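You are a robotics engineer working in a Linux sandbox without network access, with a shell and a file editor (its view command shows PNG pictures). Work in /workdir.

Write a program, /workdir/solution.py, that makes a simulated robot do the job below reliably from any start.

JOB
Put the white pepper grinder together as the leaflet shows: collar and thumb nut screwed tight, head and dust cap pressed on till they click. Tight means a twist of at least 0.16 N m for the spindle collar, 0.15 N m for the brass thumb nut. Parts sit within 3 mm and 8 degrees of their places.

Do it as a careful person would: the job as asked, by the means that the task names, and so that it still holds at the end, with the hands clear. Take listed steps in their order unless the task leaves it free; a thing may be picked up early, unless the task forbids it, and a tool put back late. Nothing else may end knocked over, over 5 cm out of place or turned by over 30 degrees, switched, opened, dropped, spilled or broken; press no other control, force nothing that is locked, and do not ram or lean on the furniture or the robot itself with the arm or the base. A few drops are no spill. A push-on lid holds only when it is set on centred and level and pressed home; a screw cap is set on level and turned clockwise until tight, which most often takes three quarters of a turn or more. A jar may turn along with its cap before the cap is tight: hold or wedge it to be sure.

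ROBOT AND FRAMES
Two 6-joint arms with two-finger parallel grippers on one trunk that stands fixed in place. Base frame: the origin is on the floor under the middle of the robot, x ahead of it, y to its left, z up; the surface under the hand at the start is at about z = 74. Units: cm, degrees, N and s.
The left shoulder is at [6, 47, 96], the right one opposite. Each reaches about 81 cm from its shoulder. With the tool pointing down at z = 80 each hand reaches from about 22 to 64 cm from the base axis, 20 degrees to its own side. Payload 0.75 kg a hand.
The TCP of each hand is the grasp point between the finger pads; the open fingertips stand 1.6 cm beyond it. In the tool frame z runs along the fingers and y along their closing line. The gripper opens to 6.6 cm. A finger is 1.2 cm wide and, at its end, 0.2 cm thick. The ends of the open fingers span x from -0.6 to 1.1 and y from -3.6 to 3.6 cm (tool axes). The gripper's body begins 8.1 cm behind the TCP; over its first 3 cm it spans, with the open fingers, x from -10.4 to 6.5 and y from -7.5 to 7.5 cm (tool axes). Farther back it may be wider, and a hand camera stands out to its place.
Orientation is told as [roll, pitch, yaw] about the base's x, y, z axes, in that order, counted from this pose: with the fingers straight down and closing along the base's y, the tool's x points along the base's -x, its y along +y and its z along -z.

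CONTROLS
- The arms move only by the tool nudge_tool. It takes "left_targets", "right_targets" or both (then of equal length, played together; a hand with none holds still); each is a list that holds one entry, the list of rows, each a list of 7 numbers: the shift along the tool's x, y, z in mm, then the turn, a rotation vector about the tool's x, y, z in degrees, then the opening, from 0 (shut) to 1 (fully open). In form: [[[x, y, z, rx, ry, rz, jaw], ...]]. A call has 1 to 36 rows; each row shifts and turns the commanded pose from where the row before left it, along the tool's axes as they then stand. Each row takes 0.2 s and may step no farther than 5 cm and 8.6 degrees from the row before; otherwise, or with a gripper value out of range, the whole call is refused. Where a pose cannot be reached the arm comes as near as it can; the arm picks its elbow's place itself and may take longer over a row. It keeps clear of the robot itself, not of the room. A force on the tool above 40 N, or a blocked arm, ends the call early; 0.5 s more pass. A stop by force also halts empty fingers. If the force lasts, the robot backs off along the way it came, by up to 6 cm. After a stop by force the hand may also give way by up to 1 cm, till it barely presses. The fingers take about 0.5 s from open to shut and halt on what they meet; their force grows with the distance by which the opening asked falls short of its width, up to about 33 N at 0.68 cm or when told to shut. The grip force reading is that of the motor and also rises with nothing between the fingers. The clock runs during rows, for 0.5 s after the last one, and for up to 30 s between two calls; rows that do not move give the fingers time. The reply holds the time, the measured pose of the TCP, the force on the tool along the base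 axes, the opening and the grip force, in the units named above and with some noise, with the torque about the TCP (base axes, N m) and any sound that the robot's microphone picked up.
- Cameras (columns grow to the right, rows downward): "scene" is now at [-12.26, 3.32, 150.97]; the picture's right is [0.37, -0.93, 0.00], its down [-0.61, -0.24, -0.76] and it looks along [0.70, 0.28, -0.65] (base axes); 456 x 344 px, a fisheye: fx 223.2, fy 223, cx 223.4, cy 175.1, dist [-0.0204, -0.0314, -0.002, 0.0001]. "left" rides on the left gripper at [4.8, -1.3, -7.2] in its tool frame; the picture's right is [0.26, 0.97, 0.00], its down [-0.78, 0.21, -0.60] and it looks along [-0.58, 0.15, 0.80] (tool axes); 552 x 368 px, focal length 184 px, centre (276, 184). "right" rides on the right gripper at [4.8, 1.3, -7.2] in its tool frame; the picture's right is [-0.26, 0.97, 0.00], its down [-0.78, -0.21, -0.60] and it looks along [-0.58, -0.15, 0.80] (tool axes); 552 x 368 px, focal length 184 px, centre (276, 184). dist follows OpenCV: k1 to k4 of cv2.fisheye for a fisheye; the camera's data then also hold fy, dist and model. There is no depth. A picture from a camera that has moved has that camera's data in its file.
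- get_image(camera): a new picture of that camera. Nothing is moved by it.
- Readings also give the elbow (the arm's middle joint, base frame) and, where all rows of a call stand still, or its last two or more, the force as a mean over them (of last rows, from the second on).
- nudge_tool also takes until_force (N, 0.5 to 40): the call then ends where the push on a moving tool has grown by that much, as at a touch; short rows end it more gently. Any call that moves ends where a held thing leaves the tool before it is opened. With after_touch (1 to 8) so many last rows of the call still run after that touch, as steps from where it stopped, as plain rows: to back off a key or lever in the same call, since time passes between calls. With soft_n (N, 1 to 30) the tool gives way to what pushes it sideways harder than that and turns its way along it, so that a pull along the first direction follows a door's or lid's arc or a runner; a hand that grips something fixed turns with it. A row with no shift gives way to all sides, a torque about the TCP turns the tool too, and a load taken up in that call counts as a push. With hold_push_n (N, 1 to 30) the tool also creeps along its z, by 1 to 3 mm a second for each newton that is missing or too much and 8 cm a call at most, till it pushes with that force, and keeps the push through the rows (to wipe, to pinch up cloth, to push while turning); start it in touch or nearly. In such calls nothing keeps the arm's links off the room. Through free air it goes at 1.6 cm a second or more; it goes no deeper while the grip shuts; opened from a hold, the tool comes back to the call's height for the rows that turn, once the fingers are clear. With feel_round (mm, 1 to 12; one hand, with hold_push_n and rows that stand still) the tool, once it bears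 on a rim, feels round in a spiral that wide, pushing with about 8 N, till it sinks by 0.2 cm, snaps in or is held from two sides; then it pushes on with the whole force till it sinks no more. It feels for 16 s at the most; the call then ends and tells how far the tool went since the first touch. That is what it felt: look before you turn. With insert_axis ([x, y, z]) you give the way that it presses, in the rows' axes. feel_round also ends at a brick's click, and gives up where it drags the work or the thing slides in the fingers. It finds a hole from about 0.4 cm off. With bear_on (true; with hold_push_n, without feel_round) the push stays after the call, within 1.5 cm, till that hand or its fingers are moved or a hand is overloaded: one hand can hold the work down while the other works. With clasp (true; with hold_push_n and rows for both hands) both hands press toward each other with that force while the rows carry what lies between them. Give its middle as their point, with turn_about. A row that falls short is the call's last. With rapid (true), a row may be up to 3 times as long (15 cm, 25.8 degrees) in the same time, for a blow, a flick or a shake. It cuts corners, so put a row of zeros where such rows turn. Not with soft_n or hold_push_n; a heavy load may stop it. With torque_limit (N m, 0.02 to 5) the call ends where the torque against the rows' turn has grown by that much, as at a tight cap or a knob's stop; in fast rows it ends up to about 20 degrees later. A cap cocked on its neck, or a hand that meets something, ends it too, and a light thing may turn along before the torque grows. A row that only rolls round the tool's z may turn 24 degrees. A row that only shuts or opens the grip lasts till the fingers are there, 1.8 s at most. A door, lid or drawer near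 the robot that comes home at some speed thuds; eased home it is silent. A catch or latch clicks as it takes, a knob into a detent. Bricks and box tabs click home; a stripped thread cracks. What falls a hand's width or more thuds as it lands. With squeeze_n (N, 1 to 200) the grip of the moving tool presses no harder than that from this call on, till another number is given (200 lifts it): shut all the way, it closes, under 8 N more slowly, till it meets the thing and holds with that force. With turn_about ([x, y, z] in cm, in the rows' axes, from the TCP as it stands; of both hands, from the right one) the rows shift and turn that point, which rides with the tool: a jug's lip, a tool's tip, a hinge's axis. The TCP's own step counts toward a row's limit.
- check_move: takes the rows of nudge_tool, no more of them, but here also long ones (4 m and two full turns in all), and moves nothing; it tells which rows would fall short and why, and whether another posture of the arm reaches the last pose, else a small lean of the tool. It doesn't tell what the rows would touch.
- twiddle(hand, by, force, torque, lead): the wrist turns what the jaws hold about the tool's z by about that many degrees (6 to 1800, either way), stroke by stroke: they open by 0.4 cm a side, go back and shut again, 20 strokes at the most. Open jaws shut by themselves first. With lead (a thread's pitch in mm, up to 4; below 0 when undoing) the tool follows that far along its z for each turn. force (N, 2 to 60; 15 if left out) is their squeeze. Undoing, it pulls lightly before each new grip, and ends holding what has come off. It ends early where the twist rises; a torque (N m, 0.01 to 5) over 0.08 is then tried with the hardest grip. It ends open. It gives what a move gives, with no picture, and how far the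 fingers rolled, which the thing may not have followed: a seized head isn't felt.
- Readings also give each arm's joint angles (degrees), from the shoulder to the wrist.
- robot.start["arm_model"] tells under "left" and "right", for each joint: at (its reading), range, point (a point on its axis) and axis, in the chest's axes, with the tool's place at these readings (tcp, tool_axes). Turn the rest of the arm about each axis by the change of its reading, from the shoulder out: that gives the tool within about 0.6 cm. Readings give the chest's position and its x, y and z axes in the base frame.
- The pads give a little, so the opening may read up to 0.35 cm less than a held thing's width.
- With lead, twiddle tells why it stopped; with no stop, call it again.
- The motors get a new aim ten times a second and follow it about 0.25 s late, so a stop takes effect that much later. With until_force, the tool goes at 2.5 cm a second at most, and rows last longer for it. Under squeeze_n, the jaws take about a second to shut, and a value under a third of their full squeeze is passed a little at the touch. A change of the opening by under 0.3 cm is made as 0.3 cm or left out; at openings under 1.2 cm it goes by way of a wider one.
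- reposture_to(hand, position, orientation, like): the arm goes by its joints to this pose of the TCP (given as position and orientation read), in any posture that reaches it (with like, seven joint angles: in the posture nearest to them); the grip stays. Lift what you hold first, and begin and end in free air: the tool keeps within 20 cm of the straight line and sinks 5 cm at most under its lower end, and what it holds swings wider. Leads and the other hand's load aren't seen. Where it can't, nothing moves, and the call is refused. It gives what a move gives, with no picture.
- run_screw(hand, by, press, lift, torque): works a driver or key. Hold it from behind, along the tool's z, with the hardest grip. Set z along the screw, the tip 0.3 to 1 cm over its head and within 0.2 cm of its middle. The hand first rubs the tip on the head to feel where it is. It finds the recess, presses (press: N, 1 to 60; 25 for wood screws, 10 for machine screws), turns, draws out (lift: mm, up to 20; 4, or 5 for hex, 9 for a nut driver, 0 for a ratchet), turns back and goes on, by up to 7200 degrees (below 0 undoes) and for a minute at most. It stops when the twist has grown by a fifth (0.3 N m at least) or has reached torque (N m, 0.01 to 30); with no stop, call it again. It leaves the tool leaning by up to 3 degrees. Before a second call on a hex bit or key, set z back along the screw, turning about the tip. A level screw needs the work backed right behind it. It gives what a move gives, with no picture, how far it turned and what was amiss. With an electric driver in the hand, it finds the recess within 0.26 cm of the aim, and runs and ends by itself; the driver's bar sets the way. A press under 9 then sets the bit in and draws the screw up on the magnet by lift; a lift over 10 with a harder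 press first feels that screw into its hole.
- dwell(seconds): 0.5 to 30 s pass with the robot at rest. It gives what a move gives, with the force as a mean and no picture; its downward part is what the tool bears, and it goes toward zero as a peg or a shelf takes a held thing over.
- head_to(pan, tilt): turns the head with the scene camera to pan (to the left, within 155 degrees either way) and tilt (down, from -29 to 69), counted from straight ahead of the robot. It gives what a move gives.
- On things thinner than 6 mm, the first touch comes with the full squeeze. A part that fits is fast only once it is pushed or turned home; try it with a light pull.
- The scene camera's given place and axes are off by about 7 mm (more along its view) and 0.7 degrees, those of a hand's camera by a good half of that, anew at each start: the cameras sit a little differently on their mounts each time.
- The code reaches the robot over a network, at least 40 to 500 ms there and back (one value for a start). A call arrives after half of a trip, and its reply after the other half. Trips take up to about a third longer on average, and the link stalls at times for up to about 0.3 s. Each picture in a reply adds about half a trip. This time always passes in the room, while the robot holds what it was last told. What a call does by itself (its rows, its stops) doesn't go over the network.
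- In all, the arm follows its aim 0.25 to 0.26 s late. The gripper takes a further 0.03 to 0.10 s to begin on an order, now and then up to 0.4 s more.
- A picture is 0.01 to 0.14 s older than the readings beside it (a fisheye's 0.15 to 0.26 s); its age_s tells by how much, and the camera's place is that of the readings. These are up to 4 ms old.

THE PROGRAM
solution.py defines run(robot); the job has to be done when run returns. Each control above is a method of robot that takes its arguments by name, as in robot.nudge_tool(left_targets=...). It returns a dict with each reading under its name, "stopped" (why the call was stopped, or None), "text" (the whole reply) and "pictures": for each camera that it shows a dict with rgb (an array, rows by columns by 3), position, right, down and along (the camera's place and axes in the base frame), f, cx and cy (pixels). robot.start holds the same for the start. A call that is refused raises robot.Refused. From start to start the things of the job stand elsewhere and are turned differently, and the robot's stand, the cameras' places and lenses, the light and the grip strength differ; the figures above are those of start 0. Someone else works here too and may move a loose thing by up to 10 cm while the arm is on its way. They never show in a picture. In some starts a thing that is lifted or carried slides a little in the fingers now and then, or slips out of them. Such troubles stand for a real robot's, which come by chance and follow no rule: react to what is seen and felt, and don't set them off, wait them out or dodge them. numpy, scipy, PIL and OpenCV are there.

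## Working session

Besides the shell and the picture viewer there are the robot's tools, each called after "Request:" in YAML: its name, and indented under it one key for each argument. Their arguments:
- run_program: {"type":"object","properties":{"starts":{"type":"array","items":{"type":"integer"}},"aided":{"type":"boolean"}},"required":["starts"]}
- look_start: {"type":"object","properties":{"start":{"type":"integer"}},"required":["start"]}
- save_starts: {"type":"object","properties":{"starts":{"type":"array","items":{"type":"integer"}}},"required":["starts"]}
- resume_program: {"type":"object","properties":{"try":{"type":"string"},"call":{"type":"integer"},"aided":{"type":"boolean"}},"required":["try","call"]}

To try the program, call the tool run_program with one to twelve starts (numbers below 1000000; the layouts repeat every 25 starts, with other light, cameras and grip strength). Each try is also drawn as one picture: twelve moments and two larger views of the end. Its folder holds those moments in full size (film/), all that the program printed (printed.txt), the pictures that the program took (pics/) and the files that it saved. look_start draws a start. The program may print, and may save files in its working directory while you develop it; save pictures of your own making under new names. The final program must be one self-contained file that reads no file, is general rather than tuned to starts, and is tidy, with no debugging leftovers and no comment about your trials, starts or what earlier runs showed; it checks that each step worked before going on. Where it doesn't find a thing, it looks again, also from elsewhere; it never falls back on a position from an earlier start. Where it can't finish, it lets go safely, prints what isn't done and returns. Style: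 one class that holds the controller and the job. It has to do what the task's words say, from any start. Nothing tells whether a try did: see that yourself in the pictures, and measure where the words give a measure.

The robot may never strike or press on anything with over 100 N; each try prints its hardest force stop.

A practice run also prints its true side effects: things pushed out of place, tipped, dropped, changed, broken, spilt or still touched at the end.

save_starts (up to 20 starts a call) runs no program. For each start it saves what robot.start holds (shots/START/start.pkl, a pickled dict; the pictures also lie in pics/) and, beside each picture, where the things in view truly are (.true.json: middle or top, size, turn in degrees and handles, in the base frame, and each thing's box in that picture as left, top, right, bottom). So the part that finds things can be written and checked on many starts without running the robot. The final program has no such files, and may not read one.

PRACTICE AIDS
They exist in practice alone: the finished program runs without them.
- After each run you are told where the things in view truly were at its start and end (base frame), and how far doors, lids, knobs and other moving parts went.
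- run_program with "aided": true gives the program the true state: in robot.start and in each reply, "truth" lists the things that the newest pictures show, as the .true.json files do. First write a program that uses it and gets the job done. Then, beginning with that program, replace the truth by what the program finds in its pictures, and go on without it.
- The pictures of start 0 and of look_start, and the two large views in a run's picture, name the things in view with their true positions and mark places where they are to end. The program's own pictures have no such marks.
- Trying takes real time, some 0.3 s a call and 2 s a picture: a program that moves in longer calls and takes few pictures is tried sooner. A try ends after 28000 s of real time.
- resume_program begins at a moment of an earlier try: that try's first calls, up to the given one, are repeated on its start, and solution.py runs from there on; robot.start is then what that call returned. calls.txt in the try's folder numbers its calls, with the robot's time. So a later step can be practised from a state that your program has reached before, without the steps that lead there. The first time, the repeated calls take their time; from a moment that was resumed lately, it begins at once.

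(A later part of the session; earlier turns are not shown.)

```bash
cd /workdir && cat dev/p1.py
```

```text
"""Assembles the pepper grinder: jar, collar, spring, cone, ring, head, nut, cap.

Units are cm, degrees, N and N m. Frames are 4 x 4 matrices. The arms' readings
are a few degrees off, so one Kalman filter holds the calibration of both arms and
cameras together with the places of all parts; it is fed with the edges that the
hand cameras see.
"""
import cv2
import numpy as np
from scipy.spatial import ConvexHull
from scipy.spatial.transform import Rotation

HANDS = ("left", "right")
SIDE = {"left": 1, "right": -1}
OTHER = {"left": "right", "right": "left"}
JOINTS = [0, 1, 3, 4, 5, 6]
RAD = np.pi / 180
TOOL_DOWN = np.diag([-1.0, 1.0, -1.0])
FULL_OPENING = 6.6
TABLE = 74.0
TRAY_FLOOR = 74.4
TRAY_RIM = 75.4

# Standard deviations of each arm's calibration terms before anything is seen.
CALIBRATION = {
    "base": [0.6, 0.6, 0.6, 0.4, 0.4, 0.4],
    "joint": [0.5, 0.5, 0.5, 2.5, 2.5, 2.5],
    "sag": [0.4, 0.4, 0.6],
    "local": [0.08, 0.08, 0.08, 0.2, 0.2, 0.2],
    "mount": [0.5, 0.5, 0.5, 0.45, 0.45, 0.45],
}
CAMERA_PLACE = np.array([4.83, -1.28, -7.25])
CAMERA_AXES = np.array([[0.2565, 0.9666, 0], [-0.7757, 0.206, -0.5966], [-0.5767, 0.1528, 0.8025]])

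# A joint rests at its aim + middle -/+ half, by the way it came.
PLAY_MIDDLE = [0, 1.4, 0.35, 0, 0.1, 0]
PLAY_HALF = [0.12, 1.22, 0.47, 0.15, 0.25, 0.12]
STIFFNESS = np.array([0.6, 3.0, 2.6, 0.15, 0.45, 0.15])  # N m a degree

#@SHAPES

class Trouble(Exception):
    """A step has not worked."""


def turn(vector):
    """Rotation matrix of a rotation vector in degrees."""
    return cv2.Rodrigues(np.asarray(vector, float) * RAD)[0]


def turn_vector(matrix):
    return Rotation.from_matrix(matrix).as_rotvec(degrees=True)


def frame(position=(0, 0, 0), axes=np.eye(3)):
    matrix = np.eye(4)
    matrix[:3, :3], matrix[:3, 3] = axes, position
    return matrix


def small_motion(six):
    return frame(six[:3], turn(six[3:]))


def inverse(matrix):
    return frame(-matrix[:3, :3].T @ matrix[:3, 3], matrix[:3, :3].T)


def carry(matrix, points):
    return np.asarray(points) @ matrix[:3, :3].T + matrix[:3, 3]


def shifted(matrix, shift):
    return frame(shift) @ matrix


def twists(matrix):
    """World twists of unit shifts along, and turns about, the axes of a frame."""
    axes = matrix[:3, :3]
    moments = np.cross(matrix[:3, 3], axes.T).T
    return np.block([[axes, moments * RAD], [np.zeros((3, 3)), axes * RAD]])


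def leaning(position, yaw, lean):
    """Tool frame whose fingers lean from straight down toward the heading yaw."""
    return frame(position, turn([0, 0, yaw]) @ turn([0, -lean, 0]) @ TOOL_DOWN)


def unit(vectors):
    return vectors / (np.linalg.norm(vectors, axis=-1, keepdims=True) + 1e-9)


def ramp(values, low, high):
    return np.clip((values - low) / (high - low), 0, 1)


def circle(radius, height, count):
    angles = np.linspace(0, 2 * np.pi, count, endpoint=False)
    return np.c_[radius * np.cos(angles), radius * np.sin(angles), np.full(count, height)]


def disc(radius):
    return cv2.getStructuringElement(cv2.MORPH_ELLIPSE, (2 * radius + 1,) * 2)


def lowest(name, pose):
    """Height of a part's lowest point."""
    radius, height = np.transpose(SHAPES[name]["outline"])
    return pose[2, 3] + ((height - height.min()) * pose[2, 2] - radius * np.hypot(*pose[:2, 2])).min()


def waist(name, pose):
    return carry(pose, [0, 0, GRIPS[name][3]])


def resting(name, place, tilt=0, yaw=0):
    """Pose of a part that rests on the ground, its waist over a place and its top tilted toward yaw."""
    pose = frame(axes=turn([0, 0, yaw]) @ turn([0, tilt, 0]))
    return shifted(pose, np.subtract(place, [*waist(name, pose)[:2], lowest(name, pose)]))


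def ways_to_rest(name, place):
    return [resting(name, place, tilt, yaw) for tilt in (0, *TILTS[name]) for yaw in range(0, 360 if tilt % 180 else 1, 30)]


def lying(pose):
    return abs(pose[2, 2]) < 0.7


def on_ground(pose, slack):
    """Spread of a pose that may be shifted and turned on level ground."""
    return [0.05, slack, slack, 25 * slack, 2, 0] if lying(pose) else [slack, slack, 0.02, 0.1, 0.1, 0]


def yaw_and_lean(tool):
    """Undoes leaning()."""
    yaw = np.arctan2(-tool[0, 1], tool[1, 1]) / RAD
    ahead, _, up = turn([0, 0, -yaw]) @ tool[:3, 2]
    return yaw, np.arctan2(ahead, -up) / RAD


def project(view, points):
    """Pixels of points in the camera's frame, and which of them lie in the picture."""
    pixels = points[..., :2] / points[..., 2:].clip(0.1) * view["f"] + view["centre"]
    inside = (pixels > 4) & (pixels < np.array(view["rgb"].shape[1::-1]) - 5)
    return pixels, inside.all(-1) & (points[..., 2] > 1)


def sample(image, pixels):
    grid = np.asarray(pixels, np.float32).reshape(len(pixels), -1, 2)
    values = cv2.remap(image, grid, None, cv2.INTER_LINEAR, borderMode=cv2.BORDER_REPLICATE)
    return values.reshape(pixels.shape[:-1] + image.shape[2:])


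class GrinderAssembly:
    def __init__(self, robot):
        self.robot = robot
        self.reading = start = robot.start
        self.slots, spread = {}, []
        for key, values in ([((h, k), v) for h in HANDS for k, v in CALIBRATION.items()]
                            + [(name, [0] * 6) for name in SHAPES]):
            self.slots[key] = slice(len(spread), len(spread) + len(values))
            spread += values
        self.state = np.zeros(len(spread))
        self.cov = np.diag(np.square(spread))
        self.model = {h: self.read_model(h) for h in HANDS}
        self.joints = {h: self.read_joints(h, self.read_pose(h)) for h in HANDS}
        self.aim = {h: self.read_pose(h) for h in HANDS}
        self.opening = {h: start[h + "_grip_width"] for h in HANDS}
        self.play = {h: np.array([PLAY_MIDDLE, PLAY_HALF]) for h in HANDS}
        self.lens, self.camera_bias = {}, {}
        for hand in HANDS:
            mirror = np.array([1, SIDE[hand], 1])
            axes = CAMERA_AXES * mirror * np.array([[SIDE[hand]], [1], [1]])
            self.lens[hand] = frame(CAMERA_PLACE * mirror, Rotation.from_matrix(axes.T).as_matrix())
            self.camera_bias[hand] = (start["pictures"][hand]["position"]
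                                      - (self.read_pose(hand) @ self.lens[hand])[:3, 3])
        self.seen_at = dict(self.joints)
        self.parent, self.anchor = {}, {}
        self.lost, self.unsure, self.missed, self.decoys = set(), set(), set(), []
        self.white, self.rims = {}, np.zeros(PLAN.shape[:2], bool)
        self.finger = ConvexHull(FINGER_HULL).equations
        self.solid = {}
        for name, shape in SHAPES.items():
            corners = [(r if r else -1, z + 0.5) for r, z in shape["outline"]]
            solid = cv2.fillPoly(np.zeros((550, 150), np.uint8), [np.int32(np.round(np.multiply(corners, 50)))], 1)
            self.solid[name] = cv2.erode(solid, np.ones((3, 3), np.uint8))
        self.sounds, self.done = [], []

    # ------------------------------------------------------------ kinematics

    def read_model(self, hand):
        model = self.reading["arm_model"][hand]
        chest = frame(self.reading["chest position"], np.transpose(self.reading["chest axes"]))
        axes = Rotation.from_matrix(np.transpose(model["tool_axes"])).as_matrix()
        return {"at": np.array(model["at"])[JOINTS],
                "range": np.array(model["range"])[JOINTS],
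                "point": carry(chest, model["point"])[JOINTS],
                "axis": unit(np.array(model["axis"])[JOINTS] @ chest[:3, :3].T),
                "tool": chest @ frame(model["tcp"], axes)}

    def read_pose(self, hand):
        axes = Rotation.from_euler("xyz", self.reading[hand + "_orientation"], degrees=True)
        return frame(self.reading[hand + "_position"], axes.as_matrix() @ TOOL_DOWN)

    def read_joints(self, hand, pose):
        """The joint readings, refined with the more finely read pose."""
        return self.joints_for(hand, pose, np.array(self.reading[hand + "_joint angles"])[JOINTS])

    def chain(self, hand, joints, base=np.eye(4)):
        """Tool frame of the nominal arm and the world twists of its joints."""
        model, link = self.model[hand], base
        axes, points = [], []
        for axis, point, angle in zip(model["axis"], model["point"], joints - model["at"]):
            axes.append(link[:3, :3] @ axis)
            points.append(carry(link, point))
            rotation = turn(axis * angle)
            link = link @ frame(point - rotation @ point, rotation)
        return link @ model["tool"], np.hstack([np.cross(points, axes), axes]).T * RAD

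    def joints_for(self, hand, pose, joints):
        """Joint angles near the given ones at which the arm reads this pose."""
        for _ in range(4):
            tool, jacobian = self.chain(hand, joints)
            jacobian[:3] += np.cross(jacobian[3:].T, tool[:3, 3]).T
            jacobian[3:] *= 20
            miss = np.r_[pose[:3, 3] - tool[:3, 3], 20 * RAD * turn_vector(pose[:3, :3] @ tool[:3, :3].T)]
            joints = joints + np.linalg.solve(jacobian.T @ jacobian + 2e-3 * np.eye(6), jacobian.T @ miss)
        return joints

    def term(self, *key):
        return self.state[self.slots[key]]

    def calibrated(self, hand, joints):
        """True tool frame, its twists per joint and its twists per term of the state."""
        shoulder = frame(self.model[hand]["point"][1])
        base = shoulder @ small_motion(self.term(hand, "base")) @ inverse(shoulder)
        pitches = np.array([joints[1], joints[1] + joints[2] - 90, joints[1] + joints[2] + joints[4] - 90])
        loads = np.array([np.sin(pitches[0] * RAD), np.cos(pitches[1] * RAD), np.cos(pitches[2] * RAD)])
        bent = joints + self.term(hand, "joint")
        bent[[1, 2, 4]] += loads * self.term(hand, "sag")
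        tool, per_joint = self.chain(hand, bent, base)
        tool = tool @ small_motion(self.term(hand, "local"))
        per_term = np.zeros((6, len(self.state)))
        per_term[:, self.slots[hand, "base"]] = twists(shoulder)
        per_term[:, self.slots[hand, "joint"]] = per_joint
        per_term[:, self.slots[hand, "sag"]] = per_joint[:, [1, 2, 4]] * loads
        per_term[:, self.slots[hand, "local"]] = twists(tool)
        return tool, per_joint, per_term

    def tool(self, hand):
        return self.calibrated(hand, self.joints[hand])[0]

    def solve(self, hand, pose, joints, offset=np.eye(4)):
        """Joint angles that bring tool @ offset to the pose, or None.

        Near a straight wrist the heading gives way, so that the forearm does not spin.
        """
        low, high = self.model[hand]["range"].T + [[4], [-4]]
        weights = np.array([1, 1, 1, 20, 20, 2])
        for _ in range(40):
            tool, jacobian, _ = self.calibrated(hand, joints)
            place = tool @ offset
            jacobian[:3] += np.cross(jacobian[3:].T, place[:3, 3]).T
            miss = np.r_[pose[:3, 3] - place[:3, 3], RAD * turn_vector(pose[:3, :3] @ place[:3, :3].T)]
            calm = RAD * np.exp(-(joints[4] / 18) ** 2)
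            rows = np.vstack([jacobian * weights[:, None], calm * np.eye(6)[3]])
            miss = np.r_[miss * weights, -calm * joints[3]]
            step = np.linalg.solve(rows.T @ rows + 2e-5 * np.eye(6), rows.T @ miss)
            largest = np.abs(step).max()
            joints = np.clip(joints + step * 15 / max(15, largest), low, high)
            if largest < 0.01:
                break
        return joints if np.abs(miss[:5]).max() < 0.05 else None

    def heading(self, hand, point):
        """Direction from the shoulder to a point."""
        x, y = np.asarray(point)[:2] - self.model[hand]["point"][1][:2]
        return np.arctan2(y, x) / RAD

    # ---------------------------------------------------------------- motion

    def call(self, control, **arguments):
        self.reading = getattr(self.robot, control)(**arguments)
        for hand in HANDS:
            self.joints[hand] = self.read_joints(hand, self.read_pose(hand))
        self.sounds += [line for line in self.reading["text"].splitlines() if line.startswith("heard")]
        return self.reading

    def send(self, hand, aims, settle=2, **options):
        """Leads the commanded pose through the aims; tells whether it was stopped on the way."""
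        rows, jaw = [], float(np.clip(self.opening[hand] / FULL_OPENING, 0, 1))
        for aim in aims:
            step = inverse(self.aim[hand]) @ aim
            vector = turn_vector(step[:3, :3])
            count = int(max(np.linalg.norm(step[:3, 3]) / 4.5, np.linalg.norm(vector) / 8)) + 1
            for i in range(count):
                shift = turn(-vector * i / count) @ step[:3, 3] * 10
                rows.append((np.r_[shift, vector] / count).tolist() + [jaw])
            self.aim[hand] = aim
        rows += [[0, 0, 0, 0, 0, 0, jaw]] * settle
        for first in range(0, len(rows), 36):
            reply = self.call("nudge_tool", **{hand + "_targets": [rows[first:first + 36]]}, **options)
            if reply["stopped"]:
                self.aim[hand] = self.read_pose(hand)
                break
            if "out of reach" in reply["text"]:
                self.sync(hand)
                break
        self.check_grip(hand)
        return bool(reply["stopped"]) or "out of reach" in reply["text"]

    def reposture(self, hand, pose, joints):
        """Goes by the joints to a commanded pose; tells whether the robot agreed to."""
        angles = Rotation.from_matrix(pose[:3, :3] @ TOOL_DOWN).as_euler("xyz", degrees=True)
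        try:
            self.call("reposture_to", hand=hand, position=pose[:3, 3].tolist(), orientation=angles.tolist(),
                      like=np.insert(joints, 2, 0).tolist())
        except self.robot.Refused:
            return False
        self.aim[hand] = self.read_pose(hand) if self.reading["stopped"] else pose
        return True

    def sync(self, hand):
        """Makes the commanded pose the one that is read."""
        self.aim[hand] = self.read_pose(hand)
        self.reposture(hand, self.aim[hand], self.joints[hand])

    def path(self, hand, pose, step, offset):
        """Joint angles along the straight way from here to the pose."""
        joints = self.joints[hand]
        here = self.tool(hand) @ offset
        shift, vector = pose[:3, 3] - here[:3, 3], turn_vector(pose[:3, :3] @ here[:3, :3].T)
        count = int(max(np.linalg.norm(shift) / step, np.linalg.norm(vector) / 6)) + 1
        path = []
        for share in np.arange(1, count + 1) / count:
            between = frame(here[:3, 3] + share * shift, turn(share * vector) @ here[:3, :3])
            joints = self.solve(hand, between, joints, offset)
            if joints is None:
                raise Trouble(f"the {hand} hand cannot reach {np.round(pose[:3, 3])}")
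            path.append(joints)
        return path

    def follow(self, hand, path, learn=True, **options):
        """Follows a joint path, aiming each joint ahead by its play."""
        middle, half = self.play[hand]
        held = self.joints[hand]
        aimed = self.joints_for(hand, self.aim[hand], held)
        aims, travel = [], np.zeros(6)
        for joints in path:
            moves = np.abs(joints - held) > 0.03
            way = np.sign(joints - held)
            travel = np.where(moves, np.where(way * travel > 0, travel, 0) + joints - held, travel)
            aimed = np.where(moves, joints - middle + way * half, aimed)
            held = np.where(moves, joints, held)
            aims.append(self.chain(hand, aimed)[0])
        stopped = self.send(hand, aims, **options)
        if learn and not stopped:
            miss = np.clip(self.joints[hand] - held, -1, 1) * (travel != 0)
            middle += 0.45 * miss
            half -= 0.04 * miss * np.sign(travel)
        return stopped

    def move(self, hand, pose, step=2.0, within=None, offset=np.eye(4)):
        """Moves tool @ offset straight to the pose through free air, correcting until within reach."""
        for _ in range(4):
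            stopped = self.follow(hand, self.path(hand, pose, step, offset))
            miss = np.linalg.norm((self.tool(hand) @ offset - pose)[:3, 3])
            if stopped:
                step = min(step, 0.7)
            elif within is None or miss < within:
                return
        if miss > 1:
            raise Trouble(f"the {hand} hand does not get to {np.round(pose[:3, 3])}")

    def set_opening(self, hand, width, **options):
        self.opening[hand] = width
        self.send(hand, [], settle=3, **options)
        return self.reading[hand + "_grip_width"]
```

```bash
cd /workdir && cat dev/p2.py
```

```text
    # -------------------------------------------------------------- estimates

    def thing(self, name):
        """Frame of a part or of a tool, and its twists per term of the state."""
        if name in HANDS:
            tool, _, per_term = self.calibrated(name, self.joints[name])
            return tool, per_term
        if self.parent[name]:
            base, per_term = self.thing(self.parent[name])
        else:
            base, per_term = np.eye(4), np.zeros((6, len(self.state)))
        pose = base @ self.anchor[name] @ small_motion(self.state[self.slots[name]])
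        per_term[:, self.slots[name]] = twists(pose)
        return pose, per_term

    def pose(self, name):
        return self.thing(name)[0]

    def root(self, name):
        """The part that a part is mounted on, or that part itself."""
        return self.root(self.parent[name]) if self.parent[name] in SHAPES else name

    def fallen(self, name):
        return self.pose(name)[2, 2] < 0.7

    def footing(self, name):
        """A part's frame, or a level frame under it if it is not upright."""
        pose = self.pose(name)
        return frame([*waist(name, pose)[:2], lowest(name, pose)]) if self.fallen(name) else pose

    def known(self):
        return [name for name in self.parent if self.root(name) not in self.lost]

    def held(self, hand):
        return next((name for name in self.parent if self.parent[name] == hand), None)

    def camera(self, hand):
        tool, per_term = self.thing(hand)
        mount = self.lens[hand]
        lens = tool @ frame(mount[:3, 3]) @ small_motion(self.term(hand, "mount"))
        per_term[:, self.slots[hand, "mount"]] = twists(lens)
        return lens @ frame(axes=mount[:3, :3]), per_term

    def assume(self, name, pose, spread, parent=None):
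        """Begins the estimate of a part anew, fixed to the world, a tool or another part."""
        self.anchor[name] = inverse(self.pose(parent)) @ pose if parent else pose
        self.parent[name] = parent
        self.lost.discard(name)
        slot = self.slots[name]
        self.state[slot], self.cov[slot], self.cov[:, slot] = 0, 0, 0
        self.cov[slot, slot] = np.diag(np.square(spread))

    def stand(self, name, spread=0.3):
        """Takes a part as standing on the table, near where it was thought to be."""
        self.assume(name, frame([*self.pose(name)[:2, 3], TABLE]), [spread, spread, 0.02, 0.1, 0.1, 0])

    def loosen(self, name, spread):
        slot = self.slots[name]
        self.cov[slot, slot] += np.diag(np.square(spread))

    def age(self, hand):
        """Lets the local part of the calibration fade with the way that the arm has gone."""
        way = np.linalg.norm((self.joints[hand] - self.seen_at[hand]) * [1, 1, 0.7, 0.5, 0.5, 0.3])
        kept = np.exp(-way / 25)
        slot = self.slots[hand, "local"]
        self.state[slot] *= kept
        self.cov[slot] *= kept
        self.cov[:, slot] *= kept
        self.cov[slot, slot] += np.diag(np.square(CALIBRATION["local"])) * (1 - kept ** 2)
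        self.seen_at[hand] = self.joints[hand]

    # ---------------------------------------------------------------- seeing

    def picture(self, hand):
        shot = self.robot.get_image(camera=hand)["pictures"][hand]
        axes = Rotation.from_matrix(np.transpose([shot["right"], shot["down"], shot["along"]])).as_matrix()
        read = frame(shot["position"] - self.camera_bias[hand], axes) @ inverse(self.lens[hand])
        self.joints[hand] = self.joints_for(hand, read, self.joints[hand])
        for each in HANDS:
            self.age(each)
        view = {"hand": hand, "f": shot["f"], "centre": np.array([shot["cx"], shot["cy"]]) - 0.5,
                "rgb": np.asarray(shot["rgb"], np.float32), "blurred": {}}
        view["rgb"] = view["rgb"] * (128 / self.table_colour(view))
        soft = self.blurred(view, 0.8)
        yellow = (soft[..., :2].min(2) - soft[..., 2]) / (soft.max(2) + 15)
        view["corns"] = dict(view, rgb=500 * yellow.clip(0.03, 0.22)[..., None], blurred={})
        return view

    def table_colour(self, view):
        """Colour of the bare table in this camera, by which its pictures are balanced."""
        hand = view["hand"]
        camera = self.camera(hand)[0]
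        points = np.mgrid[20:72:1.0, -45:45:1.0, TABLE:TABLE + 1].reshape(3, -1).T
        pixels, seen = project(view, carry(inverse(camera), points))
        seen[seen] = ~self.behind_fingers(points[seen], camera[:3, 3])
        if seen.sum() > 50:
            colours = sample(view["rgb"], pixels[seen])
            grey = (colours.min(1) > 0.66 * colours.max(1)) & (colours[:, 1] > 0.5 * np.percentile(colours[:, 1], 90))
            if grey.sum() > 300 or hand not in self.white:
                self.white[hand] = np.median(colours[grey], axis=0)
        return self.white.get(hand, np.full(3, 128, np.float32))

    def blurred(self, view, sigma):
        sigma = round(sigma * 2.5) / 2.5
        if sigma not in view["blurred"]:
            view["blurred"][sigma] = cv2.GaussianBlur(view["rgb"], (0, 0), sigma).reshape(view["rgb"].shape)
        return view["blurred"][sigma]

    def behind_fingers(self, points, eye):
        hidden = np.zeros(len(points), bool)
        for hand in HANDS:
            to_tool = inverse(self.tool(hand))
            gap = np.array([0, self.reading[hand + "_grip_width"] / 2, 0])
            for mirror in ([1, 1, 1], [1, -1, 1]):
                near = self.finger[:, :3] @ (carry(to_tool, eye) * mirror - gap) + self.finger[:, 3]
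                far = (carry(to_tool, points) * mirror - gap) @ self.finger[:, :3].T + self.finger[:, 3]
                crossing = near / (near - far + 1e-12)
                enter = np.where(far < near, crossing, 0).max(1).clip(0)
                leave = np.where(far > near, crossing, 1).min(1).clip(None, 1)
                hidden |= enter < leave
        return hidden

    def behind_part(self, name, pose, points, eye, or_before=False):
        """Which points a part at this pose hides from the eye."""
        points, eye = carry(inverse(pose), points), carry(inverse(pose), eye)
        radius, height = np.max(SHAPES[name]["outline"], axis=0)
        reach, rays = np.hypot(radius, height / 2), unit(eye - points)
        along = (([0, 0, height / 2] - points) * rays).sum(1)
        steps = along[:, None] + np.arange(-reach, reach, 0.06)
        trace = points[:, None] + rays[:, None] * steps[..., None]
        cells = np.stack([np.hypot(trace[..., 0], trace[..., 1]), trace[..., 2] + 0.5], -1) * 50
        solid = cv2.remap(self.solid[name], cells.astype(np.float32), None, cv2.INTER_NEAREST)
        return ((solid > 0) & ((steps > 0.04) | or_before)).any(1)

    def visible(self, view, name, pose, points, outline_only=False):
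        """Which points of a part, given in its own frame, the camera can see."""
        camera = self.camera(view["hand"])[0]
        points = carry(pose, points)
        seen = project(view, carry(inverse(camera), points))[1]
        seen &= ~self.behind_fingers(points, camera[:3, 3])
        for other in {name, *self.known()}:
            if seen.any():
                place = pose if other == name else self.pose(other)
                seen[seen] = ~self.behind_part(other, place, points[seen], camera[:3, 3], outline_only and other == name)
        return seen

    def edges(self, view, name, pose, more_rings=()):
        """Points and tangents of a part's visible edges, in its own frame."""
        shape = SHAPES[name]
        outline = np.array(shape["outline"], float)
        eye = carry(inverse(pose), self.camera(view["hand"])[0][:3, 3])
        per_cm = view["f"] / np.linalg.norm(eye) / 3
        points, tangents = [], []
        for radius, height in [*outline[shape["rings"]], *more_rings]:
            points.append(circle(radius, height, int(np.clip(2 * np.pi * radius * per_cm, 12, 64))))
            tangents.append(unit(np.cross([0, 0, 1], points[-1])))
        for corner in shape["sides"]:
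            (radius, height), (widening, rise) = outline[corner], outline[corner + 1] - outline[corner]
            cosine = (radius + widening / rise * (eye[2] - height)) / np.hypot(*eye[:2])
            if abs(cosine) < 0.95:
                count = int(np.clip(rise * per_cm * np.hypot(*eye[:2]) / np.linalg.norm(eye), 2, 14))
                for angle in np.arctan2(eye[1], eye[0]) + np.arccos(cosine) * np.array([-1, 1]):
                    outward = np.array([np.cos(angle), np.sin(angle), 0])
                    side = outward * widening + [0, 0, rise]
                    points.append(outward * radius + [0, 0, height] + np.outer((np.arange(count) + 0.5) / count, side))
                    tangents.append(np.tile(unit(side), (count, 1)))
        points, tangents = np.vstack(points), np.vstack(tangents)
        seen = self.visible(view, name, pose, points, outline_only=name == "jar")
        return points[seen], tangents[seen]

    def edge_geometry(self, view, relative, points, tangents):
        """Pixels and normals of edge points, and their shift per small motion of the thing."""
        local = carry(relative, points)
        pixels = project(view, local)[0]
        along = unit(project(view, local + 0.01 * tangents @ relative[:3, :3].T)[0] - pixels)
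        normals = np.c_[-along[:, 1], along[:, 0]]
        slope = np.c_[normals, -(normals * local[:, :2]).sum(1) / local[:, 2]] * view["f"] / local[:, 2:]
        slope = slope @ relative[:3, :3]
        return pixels, normals, np.c_[slope, np.cross(points, slope) * RAD]

    def edge_offsets(self, view, pixels, normals, window, sigma):
        """Distance along each normal to the likeliest edge in the picture, and its weight."""
        steps = np.arange(-window - 1, window + 1.01, 0.5)
        lines = pixels[:, None] + normals[:, None] * steps[:, None]
        beside = 2 * sigma * np.c_[normals[:, 1], -normals[:, 0]][:, None]
        profile = sum(sample(self.blurred(view, sigma), lines + k * beside) for k in (-1, 0, 1)) / 3
        contrast = np.linalg.norm(profile[:, 2:] - profile[:, :-2], axis=2) * sigma / 0.8
        before, here, after, steps = contrast[:, :-2], contrast[:, 1:-1], contrast[:, 2:], steps[2:-2]
        merit = ((here >= after) & (here > before)) * np.minimum(here, 25) * np.exp(-(steps / window) ** 2)
        best = np.arange(len(pixels)), merit.argmax(1)
        refine = (before - after)[best] / ((before - 2 * here + after)[best] - 1e-9)
        offsets = steps[best[1]] + 0.25 * refine.clip(-1, 1)
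        weights = (merit[best] > 2) * np.minimum(here[best] / 12, 1) / (1 + (4 * offsets / window) ** 2)
        return offsets, weights

    def best_match(self, view, relative, points, tangents, cov, sigma):
        """Searches the poses that the covariance allows for the one whose edges show best."""
        image = self.blurred(view, max(sigma, 1.2))
        normals = self.edge_geometry(view, relative, points, tangents)[1]
        values, vectors = np.linalg.eigh(cov)
        root = vectors * np.sqrt(values.clip(0))
        random = np.random.default_rng(0)
        draws = np.vstack([np.zeros(6), 1.4 * random.standard_normal((1500, 6))])
        for scatter in (0.45, 0.25, 0.12, 0):
            motions = draws @ root.T
            moved = points + motions[:, None, :3] + np.cross(motions[:, None, 3:] * RAD, points)
            pixels = project(view, carry(relative, moved))[0]
            contrast = np.linalg.norm(sample(image, pixels + normals) - sample(image, pixels - normals), axis=2)
            merit = (contrast / (contrast + 14)).mean(1) - 0.004 * (draws ** 2).sum(1)
            elite = draws[np.argsort(-merit)[:12]]
            draws = np.vstack([elite, np.repeat(elite, 30, 0) + scatter * random.standard_normal((360, 6))])
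        return root @ elite[0]

    def refine(self, view, relative, edges_at, motion, cov, sigma):
        """Fits a thing's small motion to the edges; gives it, its information and the fit's quality."""
        for window in (4, 3, 3, 2, 2):
            if window != 3:
                points, tangents = edges_at(motion)
            if len(points) < 10:
                return motion, np.zeros((6, 6)), np.zeros(6), 0
            pixels, normals, slope = self.edge_geometry(view, relative @ small_motion(motion), points, tangents)
            offsets, weights = self.edge_offsets(view, pixels, normals, window * max(1, sigma / 1.4), sigma)
            information = slope.T @ (slope * weights[:, None]) / sigma ** 2
            pull = slope.T @ (offsets * weights) / sigma ** 2 + information @ motion
            motion = cov @ np.linalg.solve(np.eye(6) + information @ cov, pull)
        return motion, information, pull, weights.mean()

    def relation(self, hand, name):
        """A thing's frame in a camera's, and its small motion per term of the state."""
        (pose, thing_terms), (camera, camera_terms) = self.thing(name), self.camera(hand)
        return inverse(camera) @ pose, np.linalg.solve(twists(pose), thing_terms - camera_terms)

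    def absorb(self, per_term, information, pull, floor):
        """Kalman update by a measured small motion, known no better than the floor allows."""
        spread = per_term @ self.cov @ per_term.T + np.diag(np.square(floor))
        gain = self.cov @ per_term.T @ np.linalg.inv(np.eye(6) + information @ spread)
        self.state += gain @ pull
        self.cov -= gain @ information @ per_term @ self.cov
        self.cov = (self.cov + self.cov.T) / 2

    def calibrate_mount(self, view):
        """Finds the camera's place on the hand from the outline of the open fingers."""
        hand, points, tangents, inside = view["hand"], [], [], []
        gap = np.array([0, self.reading[hand + "_grip_width"] / 2, 0])
        for mirror in ([1, 1, 1], [1, -1, 1]):
            for first, last, count in FINGER_EDGES:
                side = np.subtract(last, first)
                points.append((first + gap + np.outer((np.arange(count) + 0.7) / (count + 0.4), side)) * mirror)
                tangents.append(np.tile(unit(side) * mirror, (count, 1)))
                inside.append(np.tile((gap + [0, 0.3, 0]) * mirror, (count, 1)))
        points, tangents, inside = np.vstack(points), np.vstack(tangents), np.vstack(inside)
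        relative = self.relation(hand, hand)[0]
        pixels, normals, _ = self.edge_geometry(view, relative, points, tangents)
        normals *= np.sign(((pixels - project(view, carry(relative, inside))[0]) * normals).sum(1))[:, None]
        brightness, shift = np.log(self.blurred(view, 0.8).mean(2) + 10), np.zeros(3)
        for step, count, width in ((0.12, 13, 2.5), (0.04, 4, 1.5)):
            shifts = shift + step * np.mgrid[(slice(-count, count + 1),) * 3].reshape(3, -1).T
            pixels = project(view, carry(relative, points + shifts[:, None]))[0]
            contrast = sample(brightness, pixels + width * normals) - sample(brightness, pixels - width * normals)
            shift = shifts[contrast.clip(-0.2, 0.5).mean(1).argmax()]
        self.term(hand, "mount")[:3] -= shift
        relative, per_term = self.relation(hand, hand)
        _, information, pull, quality = self.refine(view, relative, lambda motion: (points, tangents), np.zeros(6),
                                                    per_term @ self.cov @ per_term.T, 0.8)
        self.absorb(per_term, information, pull, [0.01, 0.01, 0.02, 0.2, 0.2, 0.2])
        return quality

    def measure(self, view, name, pose=None, spread=None):
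        """Fits a part's edges near its estimate, or near a given pose; None if too little of it can show."""
        view = view["corns"] if name == "jar" else view
        if pose is None:
            pose, (relative, per_term) = self.pose(name), self.relation(view["hand"], name)
        else:
            relative, per_term = inverse(self.camera(view["hand"])[0]) @ pose, None
        cov = per_term @ self.cov @ per_term.T if spread is None else np.diag(np.square(spread))
        points, tangents = self.edges(view, name, pose)
        if len(points) < (30 if self.parent.get(name) == OTHER[view["hand"]] else 14):
            return None
        distance = np.linalg.norm(relative[:3, 3])
        sigma = max(0.8, SHAPES[name].get("grain", 0) * view["f"] / distance)
        floor = np.array([0.002 * distance] * 3 + [0.7, 0.7, 0]) * sigma / 0.8
        cov = cov + np.diag(floor ** 2)
        motion = self.best_match(view, relative, points, tangents, cov, sigma)
        motion, information, pull, quality = self.refine(
            view, relative, lambda motion: self.edges(view, name, pose @ small_motion(motion)), motion, cov, sigma)
        return {"quality": quality, "surprise": motion @ np.linalg.solve(cov + 1e-9 * np.eye(6), motion),
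                "pose": pose @ small_motion(motion), "update": (per_term, information, pull, floor)}

    def measure_resting(self, view, name, guess):
        """Fits a part that rests on the ground as in a guess; gives the fit's quality and pose."""
        fit = self.measure(view, name, guess, on_ground(guess, 0.2 + 0.2 * SHAPES[name]["patch"][0]))
        if not fit:
            return 0, guess
        place = [*waist(name, fit["pose"])[:2], lowest(name, guess)]
        yaw = np.arctan2(fit["pose"][1, 2], fit["pose"][0, 2]) / RAD if lying(guess) else 0
        return fit["quality"], resting(name, place, np.arccos(guess[2, 2].clip(-1, 1)) / RAD, yaw)

    def agreement(self, view, name, pose):
        """From -1 to 1 for each visible edge point of a part, how well the picture's lines run along it."""
        coils = SHAPES[name].get("coils", ())
        points, tangents = self.edges(view, name, pose, coils)
        if len(points) < 10:
            return np.zeros(1)
        pixels, normals, _ = self.edge_geometry(view, inverse(self.camera(view["hand"])[0]) @ pose, points, tangents)
        down, right = np.gradient(self.blurred(view, 0.4 if coils else 0.8), axis=(0, 1))
        tensor = np.dstack([product.mean(2) for product in (right ** 2, down ** 2, right * down)])
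        (xx, yy, xy), (x, y) = sample(cv2.GaussianBlur(tensor, (0, 0), 1), pixels).T, normals.T
        return ((xx - yy) * (x ** 2 - y ** 2) + 4 * xy * x * y) / (xx + yy + 10)

    def hollow(self, view, name, pose):
        """From -1 to 1, how dark the opening in a part's foot is, as far as it faces the camera."""
        relative = inverse(self.camera(view["hand"])[0]) @ pose
        pixels = project(view, carry(relative, circle(SHAPES[name]["outline"][0][0] / 2, 0, 12)))[0]
        facing = max(0, unit(relative[:3, 3]) @ relative[:3, 2])
        return facing * (1 - 2 * ramp(sample(view["rgb"], pixels).max(1).mean() / (0.25 + facing), 55, 112))

    # -------------------------------------------------------------- searching

    def trays(self, view):
        """Mask of the teal and the purple tray, with all that stands on them."""
        if "trays" not in view:
            soft = self.blurred(view, 1.2)
            red, green, blue = np.moveaxis(soft / (soft.max(2, keepdims=True) + 25), 2, 0)
            view["trays"] = np.zeros(red.shape, np.uint8)
            for coloured in (np.minimum(green, blue) - red > 0.17, (blue - green > 0.15) & (red - green > 0.04)):
                coloured = cv2.morphologyEx(np.uint8(coloured), cv2.MORPH_OPEN, np.ones((3, 3)))
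                patches = cv2.findContours(coloured, cv2.RETR_EXTERNAL, cv2.CHAIN_APPROX_SIMPLE)[0]
                patches = [patch for patch in patches if cv2.contourArea(patch) > 250]
                if patches:
                    cv2.fillConvexPoly(view["trays"], cv2.convexHull(np.vstack(patches)), 1)
        return view["trays"]

    def plan_view(self, view, image, height):
        """A level grid over the table, an image's values on it, and where the camera sees it."""
        camera = self.camera(view["hand"])[0]
        grid = np.dstack([PLAN, np.full(PLAN.shape[:2], height)])
        pixels, seen = project(view, carry(inverse(camera), grid))
        seen &= np.linalg.norm(grid - camera[:3, 3], axis=2) < 42
        seen[seen] = ~self.behind_fingers(grid[seen], camera[:3, 3])
        return grid, sample(image, pixels) * seen, seen

    def map_rims(self, view):
        """Notes where the trays' rims run, as far as the picture shows it."""
        _, low, seen_low = self.plan_view(view, self.trays(view), TABLE + 0.5)
        _, high, seen_high = self.plan_view(view, self.trays(view), TRAY_RIM)
        seen = cv2.erode(np.uint8(seen_low & seen_high), np.ones((9, 9))) > 0
        inside = low & high
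        self.rims[seen] = (inside > cv2.erode(inside, np.ones((5, 5))))[seen]

    def likeness(self, view, name):
        """How much each pixel has the colour of a part."""
        soft = self.blurred(view, 0.8)
        bright = soft.max(2) + 15
        if name == "head":
            return ramp((soft[..., 0] - soft[..., 1:].max(2)) / bright, 0.15, 0.35)
        if name in ("nut", "jar"):
            yellow = (soft[..., :2].min(2) - soft[..., 2]) / bright
            return ramp(yellow, 0.15, 0.35) if name == "nut" else ramp(yellow, 0.06, 0.15)
        grey = 1 - ramp(np.ptp(soft, axis=2) / bright, 0.15, 0.3)
        if name == "collar":
            return grey * (1 - ramp(bright, 60, 85))
        # The other parts are as grey as the table: there they show only by their sharp edges.
        fine = np.log(bright) - cv2.GaussianBlur(np.log(bright), (0, 0), 2)
        fine = np.sqrt(cv2.GaussianBlur(fine ** 2, (0, 0), 1))
        sharp = ramp(fine / max(0.008, 2.5 * np.median(fine)), 1, 2.5)
        sharp *= cv2.erode(np.uint8((grey > 0.5) & (bright > 50)), disc(5))
        reach = int(2.1 * SHAPES[name]["patch"][0] ** 2) + 3
        filled = cv2.erode(cv2.dilate(sharp, disc(reach)), disc(reach + 2))
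        return grey * np.maximum(filled, cv2.erode(self.trays(view), np.ones((5, 5))))

    def blobs(self, view, name, likeness):
        """Places on the table where the picture has a patch of a part's colour and size."""
        radius, middle = SHAPES[name]["patch"]
        camera = self.camera(view["hand"])[0]
        grid, plan, seen = self.plan_view(view, likeness, TRAY_FLOOR + middle)
        plan = cv2.GaussianBlur(plan, (0, 0), radius / 0.45) - cv2.GaussianBlur(plan, (0, 0), radius / 0.2)
        peaks = (plan == cv2.dilate(plan, np.ones((7, 7)))) & (plan > 0.1) & seen
        places = grid[peaks][np.argsort(-plan[peaks])]
        for decoy in self.decoys:
            places = places[np.linalg.norm(places[:, :2] - decoy, axis=1) > 1.5]
        for other in self.known():
            if other != name and len(places):
                pose = self.pose(other)
                apart = np.linalg.norm(places[:, :2] - pose[:2, 3], axis=1) > SHAPES[other]["patch"][0] + radius / 2
                places = places[(apart | (pose[2, 3] > 79)) & ~self.behind_part(other, pose, places, camera[:3, 3])]
        return places[:5]

    def colour_match(self, view, name, pose, likeness):
        """By how much a part's surface has more of its colour than the ground around it, if both show."""
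        camera = self.camera(view["hand"])[0]
        outline = np.array(SHAPES[name]["outline"], float)
        shares = np.array([[0.25], [0.75]])
        faces = np.vstack([a + shares * (b - a) for a, b in zip(outline, np.roll(outline, -1, 0)) if a[0] + b[0] > 0.6])
        inside = np.vstack([circle(radius, height, int(6 + 6 * radius)) for radius, height in faces])
        middle = carry(pose, [0, 0, outline[:, 1].max() / 2])
        around = middle * [1, 1, 0] + circle(SHAPES[name]["patch"][0] + 0.9, TRAY_FLOOR, 24)
        everything = np.vstack([carry(pose, inside)[::4], around])
        free = project(view, carry(inverse(camera), everything))[1] & ~self.behind_fingers(everything, camera[:3, 3])
        values = []
        for points in (inside, carry(inverse(pose), around)):
            points = carry(pose, points[self.visible(view, name, pose, points)])
            if len(points) < 6:
                return 0
            values.append(sample(likeness, project(view, carry(inverse(camera), points))[0]))
        return (values[0].mean() - np.sqrt(np.mean(values[1] ** 2))) * ramp(free.mean(), 0.6, 0.95)

    def support(self, view, place):
        """Height of the ground under a place."""
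        pixels = project(view, carry(inverse(self.camera(view["hand"])[0]), [[*place[:2], TRAY_RIM - 0.5]]))[0]
        return TRAY_FLOOR if sample(self.trays(view), pixels).all() else TABLE

    def spot(self, view, name):
        """The best pose for a part anywhere in a picture, and its score."""
        likeness = self.likeness(view, name)
        best = 0, None
        for place in self.blobs(view, name, likeness):
            guesses = ways_to_rest(name, [*place[:2], TABLE if name == "jar" else self.support(view, place)])
            for guess in guesses if name in self.unsure else guesses[:1]:
                quality, pose = self.measure_resting(view, name, guess)
                score = quality and quality * self.colour_match(view, name, pose, likeness)
                if score > best[0]:
                    best = score, pose
        return best
```

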